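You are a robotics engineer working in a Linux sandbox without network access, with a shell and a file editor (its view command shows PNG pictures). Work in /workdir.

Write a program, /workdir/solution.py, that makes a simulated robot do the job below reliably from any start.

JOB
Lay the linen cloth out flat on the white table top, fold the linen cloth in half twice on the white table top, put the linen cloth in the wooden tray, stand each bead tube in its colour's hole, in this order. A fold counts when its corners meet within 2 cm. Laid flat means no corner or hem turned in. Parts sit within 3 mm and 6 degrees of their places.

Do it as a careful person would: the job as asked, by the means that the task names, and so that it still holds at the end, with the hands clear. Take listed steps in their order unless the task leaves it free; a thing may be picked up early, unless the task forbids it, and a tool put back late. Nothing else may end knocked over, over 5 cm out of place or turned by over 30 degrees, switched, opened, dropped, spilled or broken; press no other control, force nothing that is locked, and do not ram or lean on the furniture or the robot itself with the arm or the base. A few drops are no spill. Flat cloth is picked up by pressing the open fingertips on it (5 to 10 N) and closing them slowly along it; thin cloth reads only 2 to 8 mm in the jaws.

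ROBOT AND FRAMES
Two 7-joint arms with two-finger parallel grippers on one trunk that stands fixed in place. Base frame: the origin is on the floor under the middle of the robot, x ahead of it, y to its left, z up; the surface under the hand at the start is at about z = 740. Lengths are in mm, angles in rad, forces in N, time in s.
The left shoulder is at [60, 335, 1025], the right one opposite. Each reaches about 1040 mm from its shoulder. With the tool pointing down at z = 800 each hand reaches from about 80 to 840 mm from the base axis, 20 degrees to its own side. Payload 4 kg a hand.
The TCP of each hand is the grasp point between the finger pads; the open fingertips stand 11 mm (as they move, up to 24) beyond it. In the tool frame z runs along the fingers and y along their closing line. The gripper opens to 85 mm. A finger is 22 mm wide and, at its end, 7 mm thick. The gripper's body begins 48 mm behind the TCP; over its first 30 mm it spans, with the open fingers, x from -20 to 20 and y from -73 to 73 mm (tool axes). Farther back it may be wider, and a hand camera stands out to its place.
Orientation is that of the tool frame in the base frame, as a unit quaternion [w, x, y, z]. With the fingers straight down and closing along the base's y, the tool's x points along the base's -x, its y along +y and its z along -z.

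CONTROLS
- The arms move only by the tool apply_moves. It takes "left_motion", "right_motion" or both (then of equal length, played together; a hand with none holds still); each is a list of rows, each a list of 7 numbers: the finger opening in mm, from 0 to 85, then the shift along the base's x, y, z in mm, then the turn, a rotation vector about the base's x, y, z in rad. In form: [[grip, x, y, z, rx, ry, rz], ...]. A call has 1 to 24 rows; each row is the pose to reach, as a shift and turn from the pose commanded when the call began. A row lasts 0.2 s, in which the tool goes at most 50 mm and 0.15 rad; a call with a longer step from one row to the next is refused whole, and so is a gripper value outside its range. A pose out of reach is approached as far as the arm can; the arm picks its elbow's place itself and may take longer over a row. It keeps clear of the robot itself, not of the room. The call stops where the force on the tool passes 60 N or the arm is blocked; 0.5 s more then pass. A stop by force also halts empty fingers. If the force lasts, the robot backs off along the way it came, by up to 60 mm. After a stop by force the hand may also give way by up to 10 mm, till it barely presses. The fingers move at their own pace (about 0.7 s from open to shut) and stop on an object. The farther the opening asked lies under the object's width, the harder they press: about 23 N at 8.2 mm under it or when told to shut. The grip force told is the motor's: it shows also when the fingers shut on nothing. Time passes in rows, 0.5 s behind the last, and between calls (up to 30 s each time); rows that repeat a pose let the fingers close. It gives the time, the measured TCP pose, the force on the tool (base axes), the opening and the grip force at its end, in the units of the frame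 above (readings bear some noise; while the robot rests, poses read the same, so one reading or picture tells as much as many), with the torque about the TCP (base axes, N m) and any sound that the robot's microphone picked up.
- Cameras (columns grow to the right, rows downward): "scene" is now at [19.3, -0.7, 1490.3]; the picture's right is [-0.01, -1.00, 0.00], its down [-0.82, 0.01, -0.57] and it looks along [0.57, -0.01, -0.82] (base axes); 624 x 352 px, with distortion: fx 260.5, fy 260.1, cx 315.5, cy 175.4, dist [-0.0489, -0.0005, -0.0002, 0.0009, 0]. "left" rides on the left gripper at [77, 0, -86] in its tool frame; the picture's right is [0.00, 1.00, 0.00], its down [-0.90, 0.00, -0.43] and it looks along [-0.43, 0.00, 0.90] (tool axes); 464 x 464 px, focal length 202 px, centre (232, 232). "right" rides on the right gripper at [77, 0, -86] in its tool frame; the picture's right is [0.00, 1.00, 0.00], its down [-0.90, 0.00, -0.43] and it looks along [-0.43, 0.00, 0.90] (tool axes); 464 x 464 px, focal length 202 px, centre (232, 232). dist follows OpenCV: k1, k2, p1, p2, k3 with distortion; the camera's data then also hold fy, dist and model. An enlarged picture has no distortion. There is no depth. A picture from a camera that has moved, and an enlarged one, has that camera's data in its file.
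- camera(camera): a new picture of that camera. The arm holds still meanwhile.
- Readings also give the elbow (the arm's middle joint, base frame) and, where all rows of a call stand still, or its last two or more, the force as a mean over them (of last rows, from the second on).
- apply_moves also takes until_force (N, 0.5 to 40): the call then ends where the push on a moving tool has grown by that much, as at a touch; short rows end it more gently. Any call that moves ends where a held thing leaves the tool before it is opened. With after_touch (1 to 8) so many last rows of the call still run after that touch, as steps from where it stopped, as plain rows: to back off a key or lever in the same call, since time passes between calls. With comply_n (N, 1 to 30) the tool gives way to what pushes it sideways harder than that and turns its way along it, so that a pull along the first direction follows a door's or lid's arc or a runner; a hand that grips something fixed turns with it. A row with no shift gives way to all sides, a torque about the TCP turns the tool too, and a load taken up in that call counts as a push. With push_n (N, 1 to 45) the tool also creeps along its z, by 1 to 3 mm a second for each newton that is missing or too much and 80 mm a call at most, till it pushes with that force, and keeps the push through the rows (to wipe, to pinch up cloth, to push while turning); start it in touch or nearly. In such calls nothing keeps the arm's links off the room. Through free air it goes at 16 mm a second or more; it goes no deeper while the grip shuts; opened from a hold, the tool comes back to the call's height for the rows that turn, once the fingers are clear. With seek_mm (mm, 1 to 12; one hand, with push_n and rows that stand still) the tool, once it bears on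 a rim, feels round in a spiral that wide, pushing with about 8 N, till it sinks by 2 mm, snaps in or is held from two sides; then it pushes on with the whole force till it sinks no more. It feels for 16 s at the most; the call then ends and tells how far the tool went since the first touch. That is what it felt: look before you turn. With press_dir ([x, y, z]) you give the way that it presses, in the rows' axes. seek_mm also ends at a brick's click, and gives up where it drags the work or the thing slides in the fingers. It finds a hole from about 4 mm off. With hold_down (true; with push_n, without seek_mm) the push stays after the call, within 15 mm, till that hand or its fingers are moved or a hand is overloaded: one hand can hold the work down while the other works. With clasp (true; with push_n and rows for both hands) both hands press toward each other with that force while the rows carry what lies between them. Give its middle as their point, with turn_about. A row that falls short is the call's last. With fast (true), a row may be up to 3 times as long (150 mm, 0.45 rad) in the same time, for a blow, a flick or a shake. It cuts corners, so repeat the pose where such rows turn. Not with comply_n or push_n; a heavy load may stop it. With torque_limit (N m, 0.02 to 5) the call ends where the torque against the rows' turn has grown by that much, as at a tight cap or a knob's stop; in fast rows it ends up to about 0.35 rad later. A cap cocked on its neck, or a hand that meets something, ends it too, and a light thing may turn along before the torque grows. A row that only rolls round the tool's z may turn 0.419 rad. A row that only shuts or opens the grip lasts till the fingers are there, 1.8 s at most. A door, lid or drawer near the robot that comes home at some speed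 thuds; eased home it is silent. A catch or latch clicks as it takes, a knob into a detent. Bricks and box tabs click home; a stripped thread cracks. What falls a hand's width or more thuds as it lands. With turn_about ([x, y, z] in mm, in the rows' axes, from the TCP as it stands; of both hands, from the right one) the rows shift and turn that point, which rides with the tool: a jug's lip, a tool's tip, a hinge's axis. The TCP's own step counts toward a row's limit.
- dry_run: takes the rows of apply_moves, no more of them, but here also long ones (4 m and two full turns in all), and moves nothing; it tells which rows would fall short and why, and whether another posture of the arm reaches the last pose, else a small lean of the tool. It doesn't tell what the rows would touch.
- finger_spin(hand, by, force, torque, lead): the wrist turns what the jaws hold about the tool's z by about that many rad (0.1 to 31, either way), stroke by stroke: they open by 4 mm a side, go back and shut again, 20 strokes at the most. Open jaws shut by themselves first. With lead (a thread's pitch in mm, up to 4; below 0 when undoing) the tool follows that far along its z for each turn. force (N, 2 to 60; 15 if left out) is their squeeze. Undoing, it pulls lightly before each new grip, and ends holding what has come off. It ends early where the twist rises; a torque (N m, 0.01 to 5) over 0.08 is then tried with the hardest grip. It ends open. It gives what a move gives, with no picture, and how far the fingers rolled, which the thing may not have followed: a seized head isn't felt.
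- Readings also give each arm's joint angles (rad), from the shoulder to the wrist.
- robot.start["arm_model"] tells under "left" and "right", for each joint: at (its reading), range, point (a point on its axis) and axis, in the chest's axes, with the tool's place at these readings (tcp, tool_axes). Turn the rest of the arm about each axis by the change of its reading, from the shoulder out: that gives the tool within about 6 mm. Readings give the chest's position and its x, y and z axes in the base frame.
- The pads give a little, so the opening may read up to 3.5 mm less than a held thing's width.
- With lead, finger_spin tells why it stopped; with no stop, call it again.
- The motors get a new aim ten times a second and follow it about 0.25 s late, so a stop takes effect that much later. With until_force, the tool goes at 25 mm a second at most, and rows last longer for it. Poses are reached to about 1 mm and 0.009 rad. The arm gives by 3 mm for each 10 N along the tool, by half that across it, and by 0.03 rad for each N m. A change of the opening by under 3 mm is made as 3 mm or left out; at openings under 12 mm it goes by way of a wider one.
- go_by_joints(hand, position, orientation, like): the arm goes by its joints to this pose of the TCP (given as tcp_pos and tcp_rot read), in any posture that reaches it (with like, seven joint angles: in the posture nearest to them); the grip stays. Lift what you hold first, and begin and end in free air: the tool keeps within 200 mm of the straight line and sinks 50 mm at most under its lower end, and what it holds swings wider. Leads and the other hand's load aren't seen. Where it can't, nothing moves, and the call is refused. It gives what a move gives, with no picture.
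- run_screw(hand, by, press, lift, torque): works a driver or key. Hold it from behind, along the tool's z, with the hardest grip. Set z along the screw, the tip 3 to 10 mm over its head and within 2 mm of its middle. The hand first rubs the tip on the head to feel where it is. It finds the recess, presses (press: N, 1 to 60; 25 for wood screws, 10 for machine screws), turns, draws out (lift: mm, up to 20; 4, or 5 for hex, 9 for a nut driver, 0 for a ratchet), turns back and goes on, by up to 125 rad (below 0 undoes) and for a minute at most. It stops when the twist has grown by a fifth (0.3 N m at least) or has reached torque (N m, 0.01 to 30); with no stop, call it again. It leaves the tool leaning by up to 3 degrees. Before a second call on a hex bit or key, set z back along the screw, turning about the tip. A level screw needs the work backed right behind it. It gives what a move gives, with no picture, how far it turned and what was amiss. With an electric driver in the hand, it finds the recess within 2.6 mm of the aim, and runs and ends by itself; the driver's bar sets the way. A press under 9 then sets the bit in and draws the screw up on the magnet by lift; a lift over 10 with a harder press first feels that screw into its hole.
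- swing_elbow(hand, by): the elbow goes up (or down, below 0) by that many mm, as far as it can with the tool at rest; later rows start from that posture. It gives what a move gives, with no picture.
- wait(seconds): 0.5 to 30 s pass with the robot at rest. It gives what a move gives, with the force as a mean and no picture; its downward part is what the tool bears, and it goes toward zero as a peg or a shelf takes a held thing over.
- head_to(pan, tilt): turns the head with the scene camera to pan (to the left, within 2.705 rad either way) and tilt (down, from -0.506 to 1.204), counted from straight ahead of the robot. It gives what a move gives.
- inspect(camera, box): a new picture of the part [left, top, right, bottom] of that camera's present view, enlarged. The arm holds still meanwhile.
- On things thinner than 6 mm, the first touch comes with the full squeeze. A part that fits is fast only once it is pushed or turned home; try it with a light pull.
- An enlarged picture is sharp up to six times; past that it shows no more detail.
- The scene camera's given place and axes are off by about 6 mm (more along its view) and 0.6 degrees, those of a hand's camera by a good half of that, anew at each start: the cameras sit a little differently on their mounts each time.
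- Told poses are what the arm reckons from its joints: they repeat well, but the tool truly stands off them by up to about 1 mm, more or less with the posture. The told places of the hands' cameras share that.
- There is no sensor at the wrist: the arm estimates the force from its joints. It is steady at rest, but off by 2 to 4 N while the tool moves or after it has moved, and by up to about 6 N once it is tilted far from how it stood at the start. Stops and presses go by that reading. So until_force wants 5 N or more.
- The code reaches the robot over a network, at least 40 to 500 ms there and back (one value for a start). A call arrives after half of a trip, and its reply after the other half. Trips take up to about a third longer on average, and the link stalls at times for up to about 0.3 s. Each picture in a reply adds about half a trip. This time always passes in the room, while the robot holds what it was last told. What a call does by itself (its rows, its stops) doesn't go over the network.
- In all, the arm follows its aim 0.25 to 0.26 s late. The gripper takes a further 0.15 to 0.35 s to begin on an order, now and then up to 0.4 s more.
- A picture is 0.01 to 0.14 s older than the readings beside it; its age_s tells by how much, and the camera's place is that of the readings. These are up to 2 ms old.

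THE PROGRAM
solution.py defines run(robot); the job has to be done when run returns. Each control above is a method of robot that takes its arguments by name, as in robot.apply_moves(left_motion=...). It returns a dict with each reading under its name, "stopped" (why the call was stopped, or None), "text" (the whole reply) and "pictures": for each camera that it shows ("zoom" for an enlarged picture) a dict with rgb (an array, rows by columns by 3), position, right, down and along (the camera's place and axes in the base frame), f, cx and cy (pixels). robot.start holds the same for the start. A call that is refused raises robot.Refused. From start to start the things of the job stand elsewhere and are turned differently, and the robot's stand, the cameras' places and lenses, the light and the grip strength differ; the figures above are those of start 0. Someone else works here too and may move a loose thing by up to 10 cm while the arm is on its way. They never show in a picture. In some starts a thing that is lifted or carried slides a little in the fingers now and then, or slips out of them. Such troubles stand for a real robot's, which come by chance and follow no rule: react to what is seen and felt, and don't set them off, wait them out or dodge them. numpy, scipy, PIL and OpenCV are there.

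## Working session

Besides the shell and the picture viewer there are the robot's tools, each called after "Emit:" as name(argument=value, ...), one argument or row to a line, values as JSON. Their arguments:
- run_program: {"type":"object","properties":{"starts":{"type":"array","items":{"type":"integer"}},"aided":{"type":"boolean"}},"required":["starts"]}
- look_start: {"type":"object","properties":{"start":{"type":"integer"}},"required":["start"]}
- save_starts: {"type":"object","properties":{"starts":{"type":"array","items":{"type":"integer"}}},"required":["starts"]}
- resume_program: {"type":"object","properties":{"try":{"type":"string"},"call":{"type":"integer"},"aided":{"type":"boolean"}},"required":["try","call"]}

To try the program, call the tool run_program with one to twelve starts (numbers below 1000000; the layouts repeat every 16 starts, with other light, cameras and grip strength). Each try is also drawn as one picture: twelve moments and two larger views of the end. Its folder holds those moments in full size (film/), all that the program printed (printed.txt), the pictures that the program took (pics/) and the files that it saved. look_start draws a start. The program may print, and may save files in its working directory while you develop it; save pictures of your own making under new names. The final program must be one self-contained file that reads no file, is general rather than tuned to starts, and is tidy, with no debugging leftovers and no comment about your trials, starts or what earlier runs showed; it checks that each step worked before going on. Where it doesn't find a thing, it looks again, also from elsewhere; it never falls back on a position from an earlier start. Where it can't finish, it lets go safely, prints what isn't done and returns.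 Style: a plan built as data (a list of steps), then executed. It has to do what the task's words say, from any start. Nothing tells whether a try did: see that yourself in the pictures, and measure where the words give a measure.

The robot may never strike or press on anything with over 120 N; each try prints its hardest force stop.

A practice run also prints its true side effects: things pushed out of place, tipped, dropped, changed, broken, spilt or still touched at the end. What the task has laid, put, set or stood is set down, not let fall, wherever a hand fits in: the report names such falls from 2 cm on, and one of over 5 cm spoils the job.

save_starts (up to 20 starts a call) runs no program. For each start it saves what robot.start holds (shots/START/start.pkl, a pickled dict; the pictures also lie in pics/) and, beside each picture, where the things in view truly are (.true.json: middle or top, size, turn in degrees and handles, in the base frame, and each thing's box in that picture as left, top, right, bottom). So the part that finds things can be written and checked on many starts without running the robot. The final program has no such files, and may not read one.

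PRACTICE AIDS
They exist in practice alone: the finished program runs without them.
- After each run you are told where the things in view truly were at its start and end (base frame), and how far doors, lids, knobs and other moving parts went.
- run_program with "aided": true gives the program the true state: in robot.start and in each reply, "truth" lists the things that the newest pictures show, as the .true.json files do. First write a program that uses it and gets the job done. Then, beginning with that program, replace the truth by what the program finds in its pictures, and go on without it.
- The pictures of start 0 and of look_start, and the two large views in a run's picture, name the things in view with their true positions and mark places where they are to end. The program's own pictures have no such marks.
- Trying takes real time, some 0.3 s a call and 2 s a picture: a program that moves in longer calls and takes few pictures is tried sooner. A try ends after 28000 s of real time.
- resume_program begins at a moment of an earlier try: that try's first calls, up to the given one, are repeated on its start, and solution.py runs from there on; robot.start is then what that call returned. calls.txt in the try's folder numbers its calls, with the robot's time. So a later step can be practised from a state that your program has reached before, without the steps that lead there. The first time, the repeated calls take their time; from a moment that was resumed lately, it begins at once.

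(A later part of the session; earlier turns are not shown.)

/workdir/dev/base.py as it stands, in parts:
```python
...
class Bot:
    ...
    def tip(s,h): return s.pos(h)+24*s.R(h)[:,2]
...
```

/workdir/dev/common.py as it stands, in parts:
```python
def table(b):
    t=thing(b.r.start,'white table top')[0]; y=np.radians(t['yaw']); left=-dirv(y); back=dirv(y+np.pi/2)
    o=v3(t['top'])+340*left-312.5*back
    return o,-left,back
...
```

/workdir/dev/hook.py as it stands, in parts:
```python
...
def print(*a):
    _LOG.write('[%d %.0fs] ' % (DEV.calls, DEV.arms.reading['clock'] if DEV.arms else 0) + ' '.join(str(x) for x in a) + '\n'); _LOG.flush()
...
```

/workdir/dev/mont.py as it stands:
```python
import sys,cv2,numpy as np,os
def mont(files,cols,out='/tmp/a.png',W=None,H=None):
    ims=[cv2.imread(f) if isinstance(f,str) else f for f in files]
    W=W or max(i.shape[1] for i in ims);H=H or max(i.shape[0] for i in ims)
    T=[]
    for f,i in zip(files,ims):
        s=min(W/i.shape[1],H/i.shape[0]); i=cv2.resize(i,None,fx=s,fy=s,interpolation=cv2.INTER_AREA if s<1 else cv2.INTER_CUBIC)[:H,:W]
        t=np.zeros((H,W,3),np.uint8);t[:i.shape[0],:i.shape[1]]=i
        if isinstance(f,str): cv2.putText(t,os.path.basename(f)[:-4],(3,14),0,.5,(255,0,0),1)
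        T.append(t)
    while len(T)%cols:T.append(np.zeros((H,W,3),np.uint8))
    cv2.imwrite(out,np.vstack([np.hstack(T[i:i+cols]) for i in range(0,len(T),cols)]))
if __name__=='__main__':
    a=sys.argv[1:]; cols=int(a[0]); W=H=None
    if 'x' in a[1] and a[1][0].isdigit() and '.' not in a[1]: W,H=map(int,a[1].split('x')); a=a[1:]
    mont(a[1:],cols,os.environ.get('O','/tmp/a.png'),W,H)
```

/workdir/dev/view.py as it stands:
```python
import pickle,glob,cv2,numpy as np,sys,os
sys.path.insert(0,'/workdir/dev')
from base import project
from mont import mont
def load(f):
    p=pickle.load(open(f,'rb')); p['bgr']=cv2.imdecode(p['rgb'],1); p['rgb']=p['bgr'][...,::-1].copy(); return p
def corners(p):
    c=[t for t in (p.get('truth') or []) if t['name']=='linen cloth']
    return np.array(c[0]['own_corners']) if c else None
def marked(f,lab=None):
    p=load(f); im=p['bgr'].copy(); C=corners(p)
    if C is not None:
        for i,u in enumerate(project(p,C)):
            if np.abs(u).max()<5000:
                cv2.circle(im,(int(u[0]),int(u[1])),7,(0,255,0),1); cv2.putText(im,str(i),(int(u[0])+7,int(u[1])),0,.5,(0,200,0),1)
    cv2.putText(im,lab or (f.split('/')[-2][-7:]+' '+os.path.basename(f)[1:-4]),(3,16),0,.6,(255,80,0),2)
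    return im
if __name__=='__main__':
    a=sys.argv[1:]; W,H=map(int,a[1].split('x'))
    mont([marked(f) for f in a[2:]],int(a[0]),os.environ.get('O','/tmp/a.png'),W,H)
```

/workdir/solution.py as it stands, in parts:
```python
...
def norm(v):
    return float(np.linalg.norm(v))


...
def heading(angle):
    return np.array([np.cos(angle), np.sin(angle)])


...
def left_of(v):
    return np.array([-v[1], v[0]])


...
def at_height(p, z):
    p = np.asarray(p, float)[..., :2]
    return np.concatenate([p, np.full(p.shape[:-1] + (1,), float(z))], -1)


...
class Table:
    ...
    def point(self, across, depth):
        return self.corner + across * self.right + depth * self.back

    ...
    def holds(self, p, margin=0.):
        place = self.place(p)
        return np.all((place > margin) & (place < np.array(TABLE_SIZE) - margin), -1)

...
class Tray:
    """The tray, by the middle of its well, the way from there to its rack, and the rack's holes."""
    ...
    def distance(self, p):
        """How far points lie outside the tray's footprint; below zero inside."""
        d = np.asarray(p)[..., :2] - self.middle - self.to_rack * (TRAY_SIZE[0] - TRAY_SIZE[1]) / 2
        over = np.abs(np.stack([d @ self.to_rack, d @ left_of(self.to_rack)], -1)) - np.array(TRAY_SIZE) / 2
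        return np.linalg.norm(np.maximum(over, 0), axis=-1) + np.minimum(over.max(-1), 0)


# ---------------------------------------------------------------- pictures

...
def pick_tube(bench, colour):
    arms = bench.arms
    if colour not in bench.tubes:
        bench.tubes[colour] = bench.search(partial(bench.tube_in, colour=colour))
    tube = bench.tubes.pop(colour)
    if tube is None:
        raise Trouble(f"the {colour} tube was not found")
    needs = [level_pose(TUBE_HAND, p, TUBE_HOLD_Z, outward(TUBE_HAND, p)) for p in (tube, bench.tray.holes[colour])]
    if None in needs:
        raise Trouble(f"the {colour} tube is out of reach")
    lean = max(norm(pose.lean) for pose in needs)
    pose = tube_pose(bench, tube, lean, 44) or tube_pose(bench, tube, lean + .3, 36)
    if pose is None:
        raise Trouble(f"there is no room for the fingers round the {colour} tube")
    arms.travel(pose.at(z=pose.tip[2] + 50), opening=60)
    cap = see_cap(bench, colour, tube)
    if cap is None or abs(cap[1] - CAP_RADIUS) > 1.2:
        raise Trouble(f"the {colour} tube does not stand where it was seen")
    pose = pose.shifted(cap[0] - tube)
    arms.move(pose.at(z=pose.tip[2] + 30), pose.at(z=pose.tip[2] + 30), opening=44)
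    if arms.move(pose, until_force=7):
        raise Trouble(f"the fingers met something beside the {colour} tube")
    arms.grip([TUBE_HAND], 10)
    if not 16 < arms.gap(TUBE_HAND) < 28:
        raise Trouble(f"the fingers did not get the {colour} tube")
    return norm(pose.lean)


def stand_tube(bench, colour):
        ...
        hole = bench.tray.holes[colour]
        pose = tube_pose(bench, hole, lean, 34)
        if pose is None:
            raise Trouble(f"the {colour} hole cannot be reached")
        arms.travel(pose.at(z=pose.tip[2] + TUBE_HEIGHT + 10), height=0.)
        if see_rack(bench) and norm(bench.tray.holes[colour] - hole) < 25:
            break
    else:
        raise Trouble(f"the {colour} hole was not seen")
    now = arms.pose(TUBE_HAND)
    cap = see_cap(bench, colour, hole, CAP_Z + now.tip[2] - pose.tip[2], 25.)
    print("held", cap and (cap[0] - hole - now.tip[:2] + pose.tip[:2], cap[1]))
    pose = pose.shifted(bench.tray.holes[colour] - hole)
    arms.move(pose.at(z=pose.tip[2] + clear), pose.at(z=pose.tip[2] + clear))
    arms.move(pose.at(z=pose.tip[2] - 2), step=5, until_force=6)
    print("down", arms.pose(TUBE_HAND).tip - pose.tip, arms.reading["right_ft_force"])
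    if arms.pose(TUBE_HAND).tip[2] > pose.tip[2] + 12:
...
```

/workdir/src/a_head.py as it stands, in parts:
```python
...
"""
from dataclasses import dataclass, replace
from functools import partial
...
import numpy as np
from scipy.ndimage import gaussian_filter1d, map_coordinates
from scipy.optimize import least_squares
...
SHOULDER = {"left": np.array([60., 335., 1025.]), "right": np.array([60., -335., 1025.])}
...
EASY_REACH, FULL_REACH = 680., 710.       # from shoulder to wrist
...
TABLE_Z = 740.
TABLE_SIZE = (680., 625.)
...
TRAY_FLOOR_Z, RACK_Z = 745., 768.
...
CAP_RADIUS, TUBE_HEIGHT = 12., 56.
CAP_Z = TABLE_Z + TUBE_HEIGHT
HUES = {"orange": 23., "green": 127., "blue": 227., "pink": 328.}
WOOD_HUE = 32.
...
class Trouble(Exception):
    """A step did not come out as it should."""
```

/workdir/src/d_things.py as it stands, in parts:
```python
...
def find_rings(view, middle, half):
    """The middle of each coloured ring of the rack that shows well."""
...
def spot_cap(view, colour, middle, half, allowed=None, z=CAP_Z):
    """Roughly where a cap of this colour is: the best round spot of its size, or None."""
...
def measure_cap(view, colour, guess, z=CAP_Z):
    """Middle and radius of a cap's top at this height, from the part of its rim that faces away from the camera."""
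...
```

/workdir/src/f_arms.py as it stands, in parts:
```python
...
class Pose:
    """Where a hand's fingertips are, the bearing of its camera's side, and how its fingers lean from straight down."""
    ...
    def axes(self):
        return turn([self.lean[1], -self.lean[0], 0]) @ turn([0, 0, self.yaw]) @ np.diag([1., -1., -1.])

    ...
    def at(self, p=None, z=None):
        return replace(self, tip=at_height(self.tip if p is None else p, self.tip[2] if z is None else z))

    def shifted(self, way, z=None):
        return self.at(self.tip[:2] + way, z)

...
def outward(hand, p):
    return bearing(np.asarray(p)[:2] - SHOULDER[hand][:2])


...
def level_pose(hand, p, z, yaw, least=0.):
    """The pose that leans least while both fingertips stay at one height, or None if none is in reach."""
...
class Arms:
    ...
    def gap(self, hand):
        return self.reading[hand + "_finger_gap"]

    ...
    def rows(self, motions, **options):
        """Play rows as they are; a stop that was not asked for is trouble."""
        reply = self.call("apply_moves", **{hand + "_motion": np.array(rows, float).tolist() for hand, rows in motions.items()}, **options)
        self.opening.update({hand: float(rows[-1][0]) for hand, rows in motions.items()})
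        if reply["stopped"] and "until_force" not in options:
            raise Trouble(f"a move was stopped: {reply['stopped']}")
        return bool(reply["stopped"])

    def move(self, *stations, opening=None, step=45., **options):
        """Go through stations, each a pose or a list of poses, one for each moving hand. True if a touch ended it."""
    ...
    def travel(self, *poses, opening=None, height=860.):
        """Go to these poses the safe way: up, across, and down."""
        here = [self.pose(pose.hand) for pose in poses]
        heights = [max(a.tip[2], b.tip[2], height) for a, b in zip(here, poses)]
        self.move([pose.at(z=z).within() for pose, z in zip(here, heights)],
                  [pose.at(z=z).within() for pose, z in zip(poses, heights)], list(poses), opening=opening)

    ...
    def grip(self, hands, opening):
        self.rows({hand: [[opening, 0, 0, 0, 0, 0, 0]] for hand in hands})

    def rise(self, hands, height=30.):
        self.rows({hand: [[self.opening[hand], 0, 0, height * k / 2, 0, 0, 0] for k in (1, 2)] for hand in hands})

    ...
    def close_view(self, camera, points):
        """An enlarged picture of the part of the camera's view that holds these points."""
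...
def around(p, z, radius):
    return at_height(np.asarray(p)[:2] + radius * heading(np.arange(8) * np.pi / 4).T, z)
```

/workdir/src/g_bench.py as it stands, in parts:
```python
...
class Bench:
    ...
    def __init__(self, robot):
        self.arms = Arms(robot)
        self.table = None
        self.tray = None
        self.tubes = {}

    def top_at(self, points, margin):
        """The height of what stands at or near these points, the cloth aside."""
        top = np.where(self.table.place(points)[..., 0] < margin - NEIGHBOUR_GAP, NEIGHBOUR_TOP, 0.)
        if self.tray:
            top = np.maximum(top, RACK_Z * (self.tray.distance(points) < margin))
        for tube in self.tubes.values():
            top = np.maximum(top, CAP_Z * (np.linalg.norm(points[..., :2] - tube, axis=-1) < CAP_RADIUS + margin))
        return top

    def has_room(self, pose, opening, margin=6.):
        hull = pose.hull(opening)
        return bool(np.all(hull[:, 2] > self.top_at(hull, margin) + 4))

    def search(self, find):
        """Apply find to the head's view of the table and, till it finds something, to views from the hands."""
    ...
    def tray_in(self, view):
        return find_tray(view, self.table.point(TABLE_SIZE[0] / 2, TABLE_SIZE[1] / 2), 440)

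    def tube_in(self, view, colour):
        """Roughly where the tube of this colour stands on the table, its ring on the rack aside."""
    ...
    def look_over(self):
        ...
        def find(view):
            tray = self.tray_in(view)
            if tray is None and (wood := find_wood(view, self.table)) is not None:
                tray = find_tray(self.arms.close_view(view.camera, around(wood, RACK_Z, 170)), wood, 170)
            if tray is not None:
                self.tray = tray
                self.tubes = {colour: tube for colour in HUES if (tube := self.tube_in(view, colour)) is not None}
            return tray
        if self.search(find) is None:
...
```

```bash
cd /workdir; ls runs/018_start0/*.pkl | xargs -n1 basename | tr '\n' ' '; echo; ls runs/018_start6/*.pkl | xargs -n1 basename | tr '\n' ' '; a=runs/018_start0; b=runs/018_start6; python3 dev/view.py 4 464x464 $a/d064* $a/d065* $a/d085* $a/d091* $b/d025* $b/d026* $b/d039* $b/d093*; cat $b/calls.txt | sed -n 33,38p; grep -h "sound" $b/printed.txt | head -3
```

```text
d003_find_the_table.pkl d004_look_over.pkl d006_calibrate_camera.pkl d008_calibrate_camera.pkl d010_calibrate_camera.pkl d013_calibrate_camera.pkl d015_calibrate_camera.pkl d017_calibrate_camera.pkl d020_see_cap.pkl d025_see_rack.pkl d026_see_cap.pkl d031_see_cap.pkl d033_see_cap.pkl d038_see_rack.pkl d039_see_cap.pkl d044_see_cap.pkl d046_see_cap.pkl d051_see_rack.pkl d052_see_cap.pkl d057_see_cap.pkl d059_see_cap.pkl d064_see_rack.pkl d065_see_rack.pkl d067_see_rack.pkl d068_see_rack.pkl d070_see_rack.pkl d071_see_rack.pkl d073_see_rack.pkl d074_see_rack.pkl d077_look_over.pkl d079_see_cap.pkl d084_see_rack.pkl d085_see_cap.pkl d091_see_cap.pkl d093_run.pkl 
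d003_find_the_table.pkl d004_look_over.pkl d006_calibrate_camera.pkl d008_calibrate_camera.pkl d010_calibrate_camera.pkl d013_calibrate_camera.pkl d015_calibrate_camera.pkl d017_calibrate_camera.pkl d020_see_cap.pkl d025_see_rack.pkl d026_see_cap.pkl d031_see_cap.pkl d033_see_cap.pkl d040_look_over.pkl d041_pick_tube.pkl d043_pick_tube.pkl d046_pick_tube.pkl d049_pick_tube.pkl d052_pick_tube.pkl d055_look_over.pkl d057_see_cap.pkl d062_see_rack.pkl d063_see_cap.pkl d068_see_cap.pkl d070_see_cap.pkl d077_look_over.pkl d078_pick_tube.pkl d080_pick_tube.pkl d083_pick_tube.pkl d086_pick_tube.pkl d089_pick_tube.pkl d092_look_over.pkl d093_run.pkl 33 71.8 s inspect
34 73.0 s apply_moves
35 74.7 s apply_moves
36 76.1 s apply_moves
37 78.6 s apply_moves
38 80.2 s apply_movesTraceback (most recent call last):
  File "/workdir/dev/view.py", line 20, in <module>
    mont([marked(f) for f in a[2:]],int(a[0]),os.environ.get('O','/tmp/a.png'),W,H)
          ~~~~~~^^^
  File "/workdir/dev/view.py", line 11, in marked
    p=load(f); im=p['bgr'].copy(); C=corners(p)
  File "/workdir/dev/view.py", line 6, in load
    p=pickle.load(open(f,'rb')); p['bgr']=cv2.imdecode(p['rgb'],1); p['rgb']=p['bgr'][...,::-1].copy(); return p
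                  ~~~~^^^^^^^^
FileNotFoundError: [Errno 2] No such file or directory: 'runs/018_start6/d039*'
```

View /tmp/a.png

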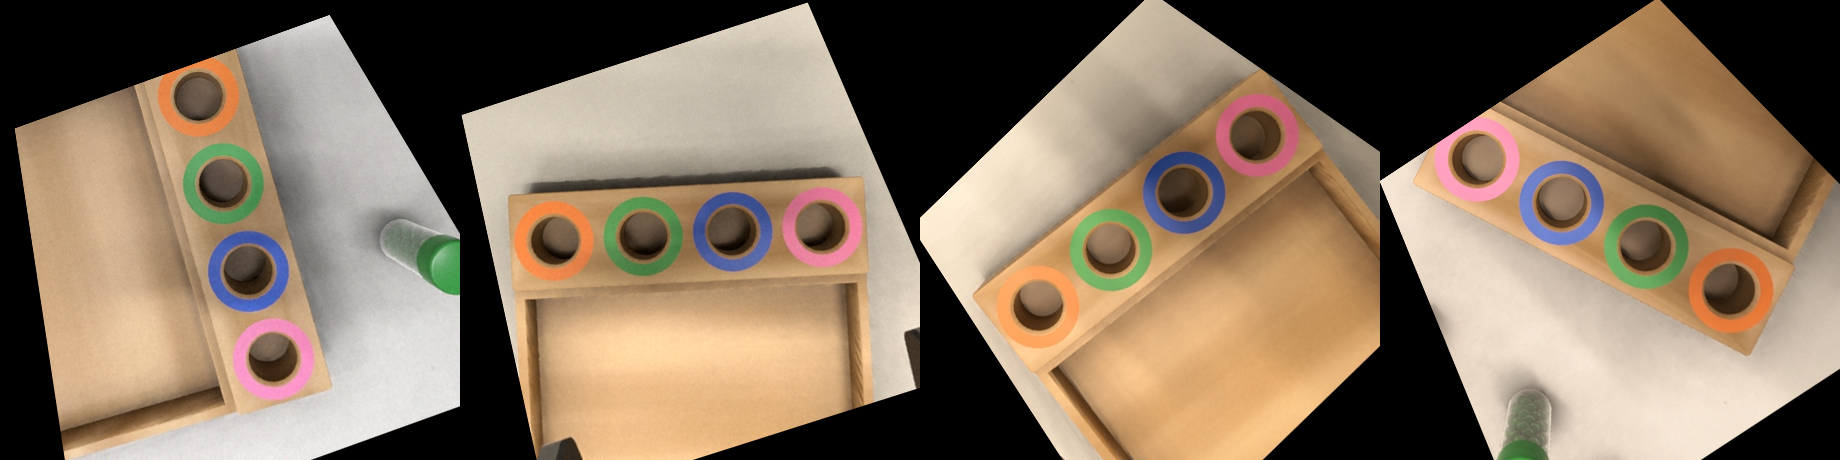

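```bash
cd /workdir; a=runs/018_start0; b=runs/018_start6; python3 dev/view.py 4 400x400 $a/d064* $a/d065* $a/d085* $a/d091* $b/d025* $b/d026* $b/d083* $b/d086*
```

```text
(no output)
```

View /tmp/a.png

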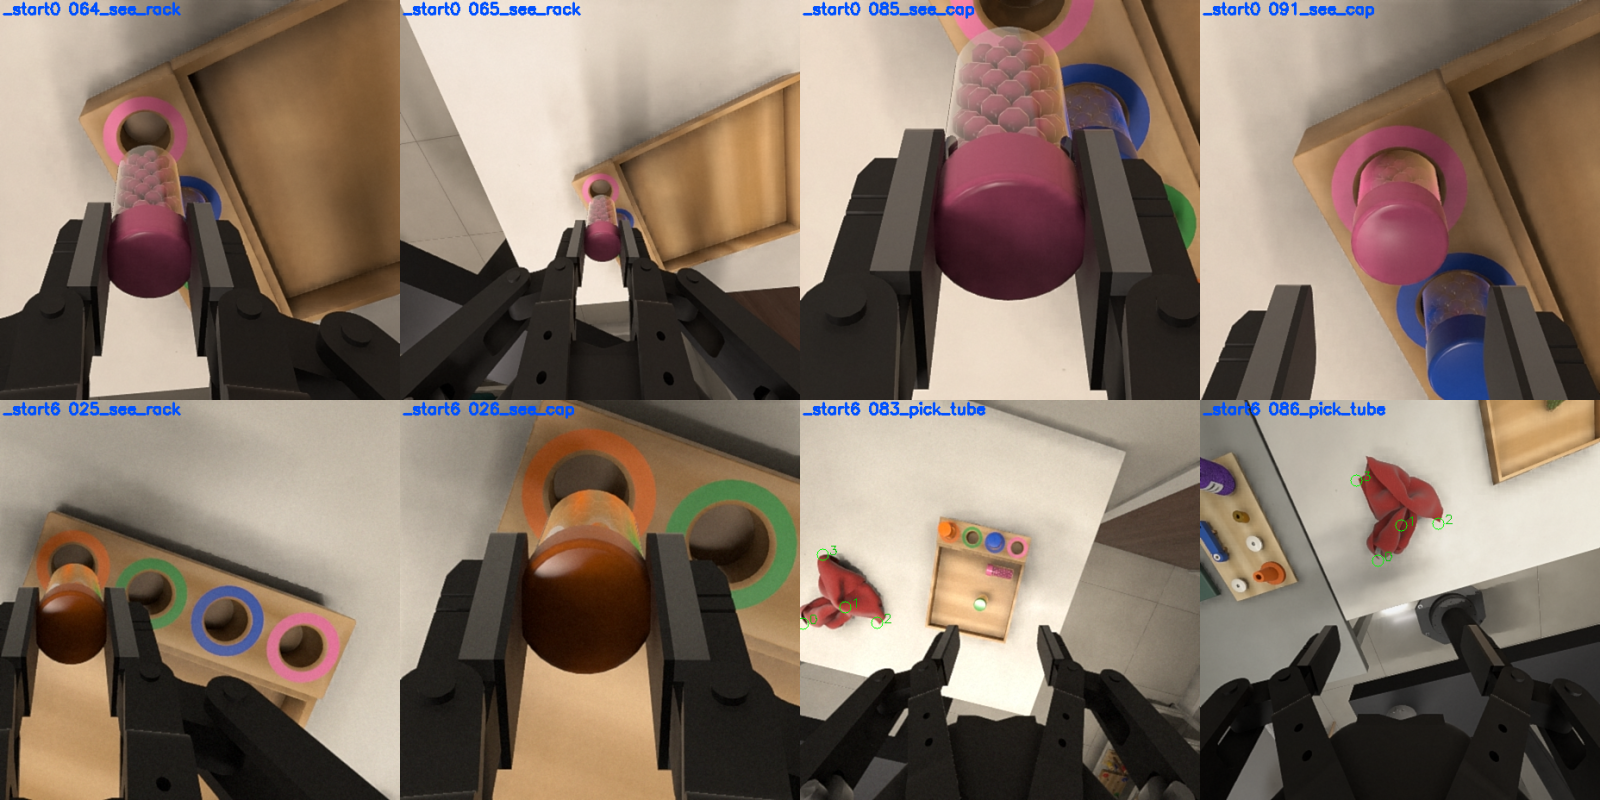

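```bash
cd /workdir; python3 - <<'E'
s=open('src/a_head.py').read()
s=s.replace("CAP_Z = TABLE_Z + TUBE_HEIGHT","CAP_Z = TABLE_Z + TUBE_HEIGHT\nHOLE_FLOOR_Z = 746.")
s=s.replace("from scipy.ndimage import gaussian_filter1d, map_coordinates","from scipy.ndimage import gaussian_filter1d, maximum_filter1d")
s=s.replace("from dataclasses","import heapq\nfrom dataclasses",1)
open('src/a_head.py','w').write(s)
s=open('src/g_bench.py').read()
s=s.replace('''            top = np.maximum(top, CAP_Z * (np.linalg''','''            height = CAP_Z + (HOLE_FLOOR_Z - TABLE_Z) * (self.tray.distance(tube) < 0)
            top = np.maximum(top, height * (np.linalg''')
s=s.replace('''                self.tubes = {colour: tube for colour in HUES if (tube := self.tube_in(view, colour)) is not None}
''','''                seen = {colour: tray.holes[colour] if colour in self.placed else self.tube_in(view, colour) for colour in HUES}
                self.tubes = {colour: tube for colour, tube in seen.items() if tube is not None}
''').replace("        self.tubes = {}\n","        self.tubes = {}\n        self.placed = set()\n")
open('src/g_bench.py','w').write(s)
E
cat > src/k_tubes.py <<'E'
# ---------------------------------------------------------------- the bead tubes

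TUBE_HAND = "right"
HOLD_HEIGHT = 44.       # above the tube's foot
CARRY_CLEARANCE = 7.


def tube_pose(bench, p, foot_z, lean, opening):
    """A pose that holds a tube standing here, with that lean and with room for the fingers."""
    out = outward(TUBE_HAND, p)
    for twist in sorted(np.arange(-1.4, 1.5, .2), key=abs):
        pose = holding(p, foot_z, out + twist, lean)
        if pose.at(z=850).reach < FULL_REACH + 15 and bench.has_room(pose, opening, 2.):
            return pose
    return None


def holding(p, foot_z, yaw, lean):
    pose = Pose(TUBE_HAND, at_height(p, foot_z + HOLD_HEIGHT), yaw, lean * heading(yaw))
    return replace(pose, tip=pose.tip + 9 * pose.axes[:, 2])


def see_cap(bench, colour, p, z=CAP_Z, half=45.):
    """Middle of the cap near p, if an upright tube's cap is there at this height."""
    view = bench.arms.close_view(TUBE_HAND, around(p, z, half + 10))
    guess = spot_cap(view, colour, p, half, z=z)
    cap = None if guess is None else measure_cap(view, colour, guess, z)
    print("cap", colour, cap and (cap[0] - p, round(cap[1], 2)))
    return cap[0] if cap and abs(cap[1] - CAP_RADIUS) < 1. else None


def route(bench, start, goal):
    """A way for a tube's foot that keeps low over the open table, as points with their heights."""
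    cell = 10.
    grid = np.stack(np.meshgrid(*(np.arange(-20, size + 21, cell) for size in TABLE_SIZE), indexing="ij"), -1)
    places = bench.table.point(grid[..., :1], grid[..., 1:])
    floor = np.maximum(bench.top_at(places, 27.), TABLE_Z)
    over_well = np.abs((places - bench.tray.middle) @ np.array([bench.tray.to_rack, left_of(bench.tray.to_rack)]).T).max(-1) < 105
    toll = 1 + (floor - TABLE_Z) / 7 + 6 * over_well + 12 * ~bench.table.holds(places, 22) \
        + 30 * (np.linalg.norm(places - SHOULDER[TUBE_HAND][:2], axis=-1) > max(norm(p - SHOULDER[TUBE_HAND][:2]) for p in (start, goal)) + 25)
    first, last = (np.unravel_index(np.linalg.norm(places - p, axis=-1).argmin(), floor.shape) for p in (start, goal))
    came_from, queue = {}, [(0., last, last)]
    while first not in came_from:
        cost, here, before = heapq.heappop(queue)
        if here not in came_from:
            came_from[here] = before
            for dx, dy in np.ndindex(3, 3):
                there = (here[0] + dx - 1, here[1] + dy - 1)
                if 0 <= there[0] < floor.shape[0] and 0 <= there[1] < floor.shape[1]:
                    heapq.heappush(queue, (cost + toll[there] * np.hypot(dx - 1, dy - 1), there, here))
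    cells = [first]
    while cells[-1] != last:
        cells.append(came_from[cells[-1]])
    points = gaussian_filter1d(np.array([start, *(places[c] for c in cells), goal]), 1, axis=0, mode="nearest")
    points[0], points[-1] = start, goal
    heights = maximum_filter1d([floor[c] for c in (first, *cells, last)], 3) + CARRY_CLEARANCE
    return np.column_stack([points, heights])[sorted({*range(0, len(points), 2), len(points) - 1})]


def pick_tube(bench, colour):
    """Take the standing tube in the fingers; gives where it stands."""
    arms = bench.arms
    tube = bench.tubes.pop(colour, None)
    if tube is None:
        tube = bench.search(partial(bench.tube_in, colour=colour))
    if tube is None:
        raise Trouble(f"the {colour} tube was not found")
    needs = [level_pose(TUBE_HAND, p, CAP_Z, outward(TUBE_HAND, p)) for p in (tube, bench.tray.holes[colour])]
    if None in needs:
        raise Trouble(f"the {colour} tube is out of reach")
    lean = max(norm(pose.lean) for pose in needs)
    arms.travel(holding(tube, TABLE_Z + 60, outward(TUBE_HAND, tube), lean), opening=60)
    tube = see_cap(bench, colour, tube)
    if tube is None:
        raise Trouble(f"the {colour} tube does not stand where it was seen")
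    pose = tube_pose(bench, tube, TABLE_Z, lean, 44) or tube_pose(bench, tube, TABLE_Z, lean + .3, 36)
    if pose is None:
        raise Trouble(f"there is no room for the fingers round the {colour} tube")
    arms.move(*[pose.at(z=CAP_Z + 14)] * 2, opening=44)
    if arms.move(pose, until_force=7):
        raise Trouble(f"the fingers met something beside the {colour} tube")
    arms.grip([TUBE_HAND], 10)
    if not 16 < arms.gap(TUBE_HAND) < 28:
        raise Trouble(f"the fingers did not get the {colour} tube")
    return tube


def carry_tube(bench, start, goal):
    """Take the held tube, low over the table, to just above the goal."""
    now = bench.arms.pose(TUBE_HAND)
    lean = norm(now.lean)
    end = tube_pose(bench, goal, HOLE_FLOOR_Z, lean, 34) or holding(goal, HOLE_FLOOR_Z, outward(TUBE_HAND, goal), lean)
    way = route(bench, start, goal)
    twists = np.linspace(now.twist, end.twist, len(way))
    bench.arms.move(*(holding(p, p[2], outward(TUBE_HAND, p) + twist, lean) for p, twist in zip(way, twists)), step=32)


def stand_tube(bench, colour):
    arms = bench.arms
    tube = pick_tube(bench, colour)
    for _ in range(3):
        hole = bench.tray.holes[colour]
        carry_tube(bench, tube, hole)
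        tube = hole
        now = arms.pose(TUBE_HAND)
        back = now.shifted(-28 * heading(now.yaw))
        ring = find_rings(arms.close_view(TUBE_HAND, around(hole, RACK_Z, 50)), hole, 45).get(colour)
        print("ring", None if ring is None else ring - hole)
        if ring is not None:
            break
        arms.move(now.at(z=900))
        bench.tray = bench.tray_in(arms.view(TUBE_HAND)) or bench.tray
    else:
        raise Trouble(f"the {colour} hole was not seen")
    bench.tray = bench.tray.shifted(ring - hole)
    seated = holding(ring, HOLE_FLOOR_Z, now.yaw, norm(now.lean))
    arms.move(*[seated.at(z=seated.tip[2] + RACK_Z - HOLE_FLOOR_Z + 6)] * 2)
    arms.move(seated.at(z=seated.tip[2] - 3), step=5, until_force=6)
    print("down", arms.pose(TUBE_HAND).tip - seated.tip)
    if arms.pose(TUBE_HAND).tip[2] > seated.tip[2] + 12:
        arms.rows({TUBE_HAND: [[10, 0, 0, 0, 0, 0, 0]] * 3}, push_n=9, seek_mm=6, press_dir=[0, 0, -1], until_force=40)
        print("seek", arms.pose(TUBE_HAND).tip - seated.tip)
    arms.grip([TUBE_HAND], 36)
    arms.rise([TUBE_HAND], 50)
    cap = see_cap(bench, colour, ring, HOLE_FLOOR_Z + TUBE_HEIGHT)
    if cap is None or norm(cap - ring) > 3.5:
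        raise Trouble(f"the {colour} tube does not sit in its hole")
    bench.placed.add(colour)
    bench.tubes[colour] = ring


E
python3 - <<'E'
s=open('/workdir/src/b_geom.py').read()
s+='''    def shifted(self, way):
        return Tray(self.middle + way, self.to_rack, {colour: hole + way for colour, hole in self.holes.items()})


'''
s=s.replace("over.max(-1), 0)\n\n\n    def shifted","over.max(-1), 0)\n\n    def shifted")
open('/workdir/src/b_geom.py','w').write(s)
E
python3 dev/view.py 8 232x232 data/{0,1,2,3,4,5,6,7,8,9,10,11,12,13,14,15}/d004_heap.pkl
```

```text
(no output)
```

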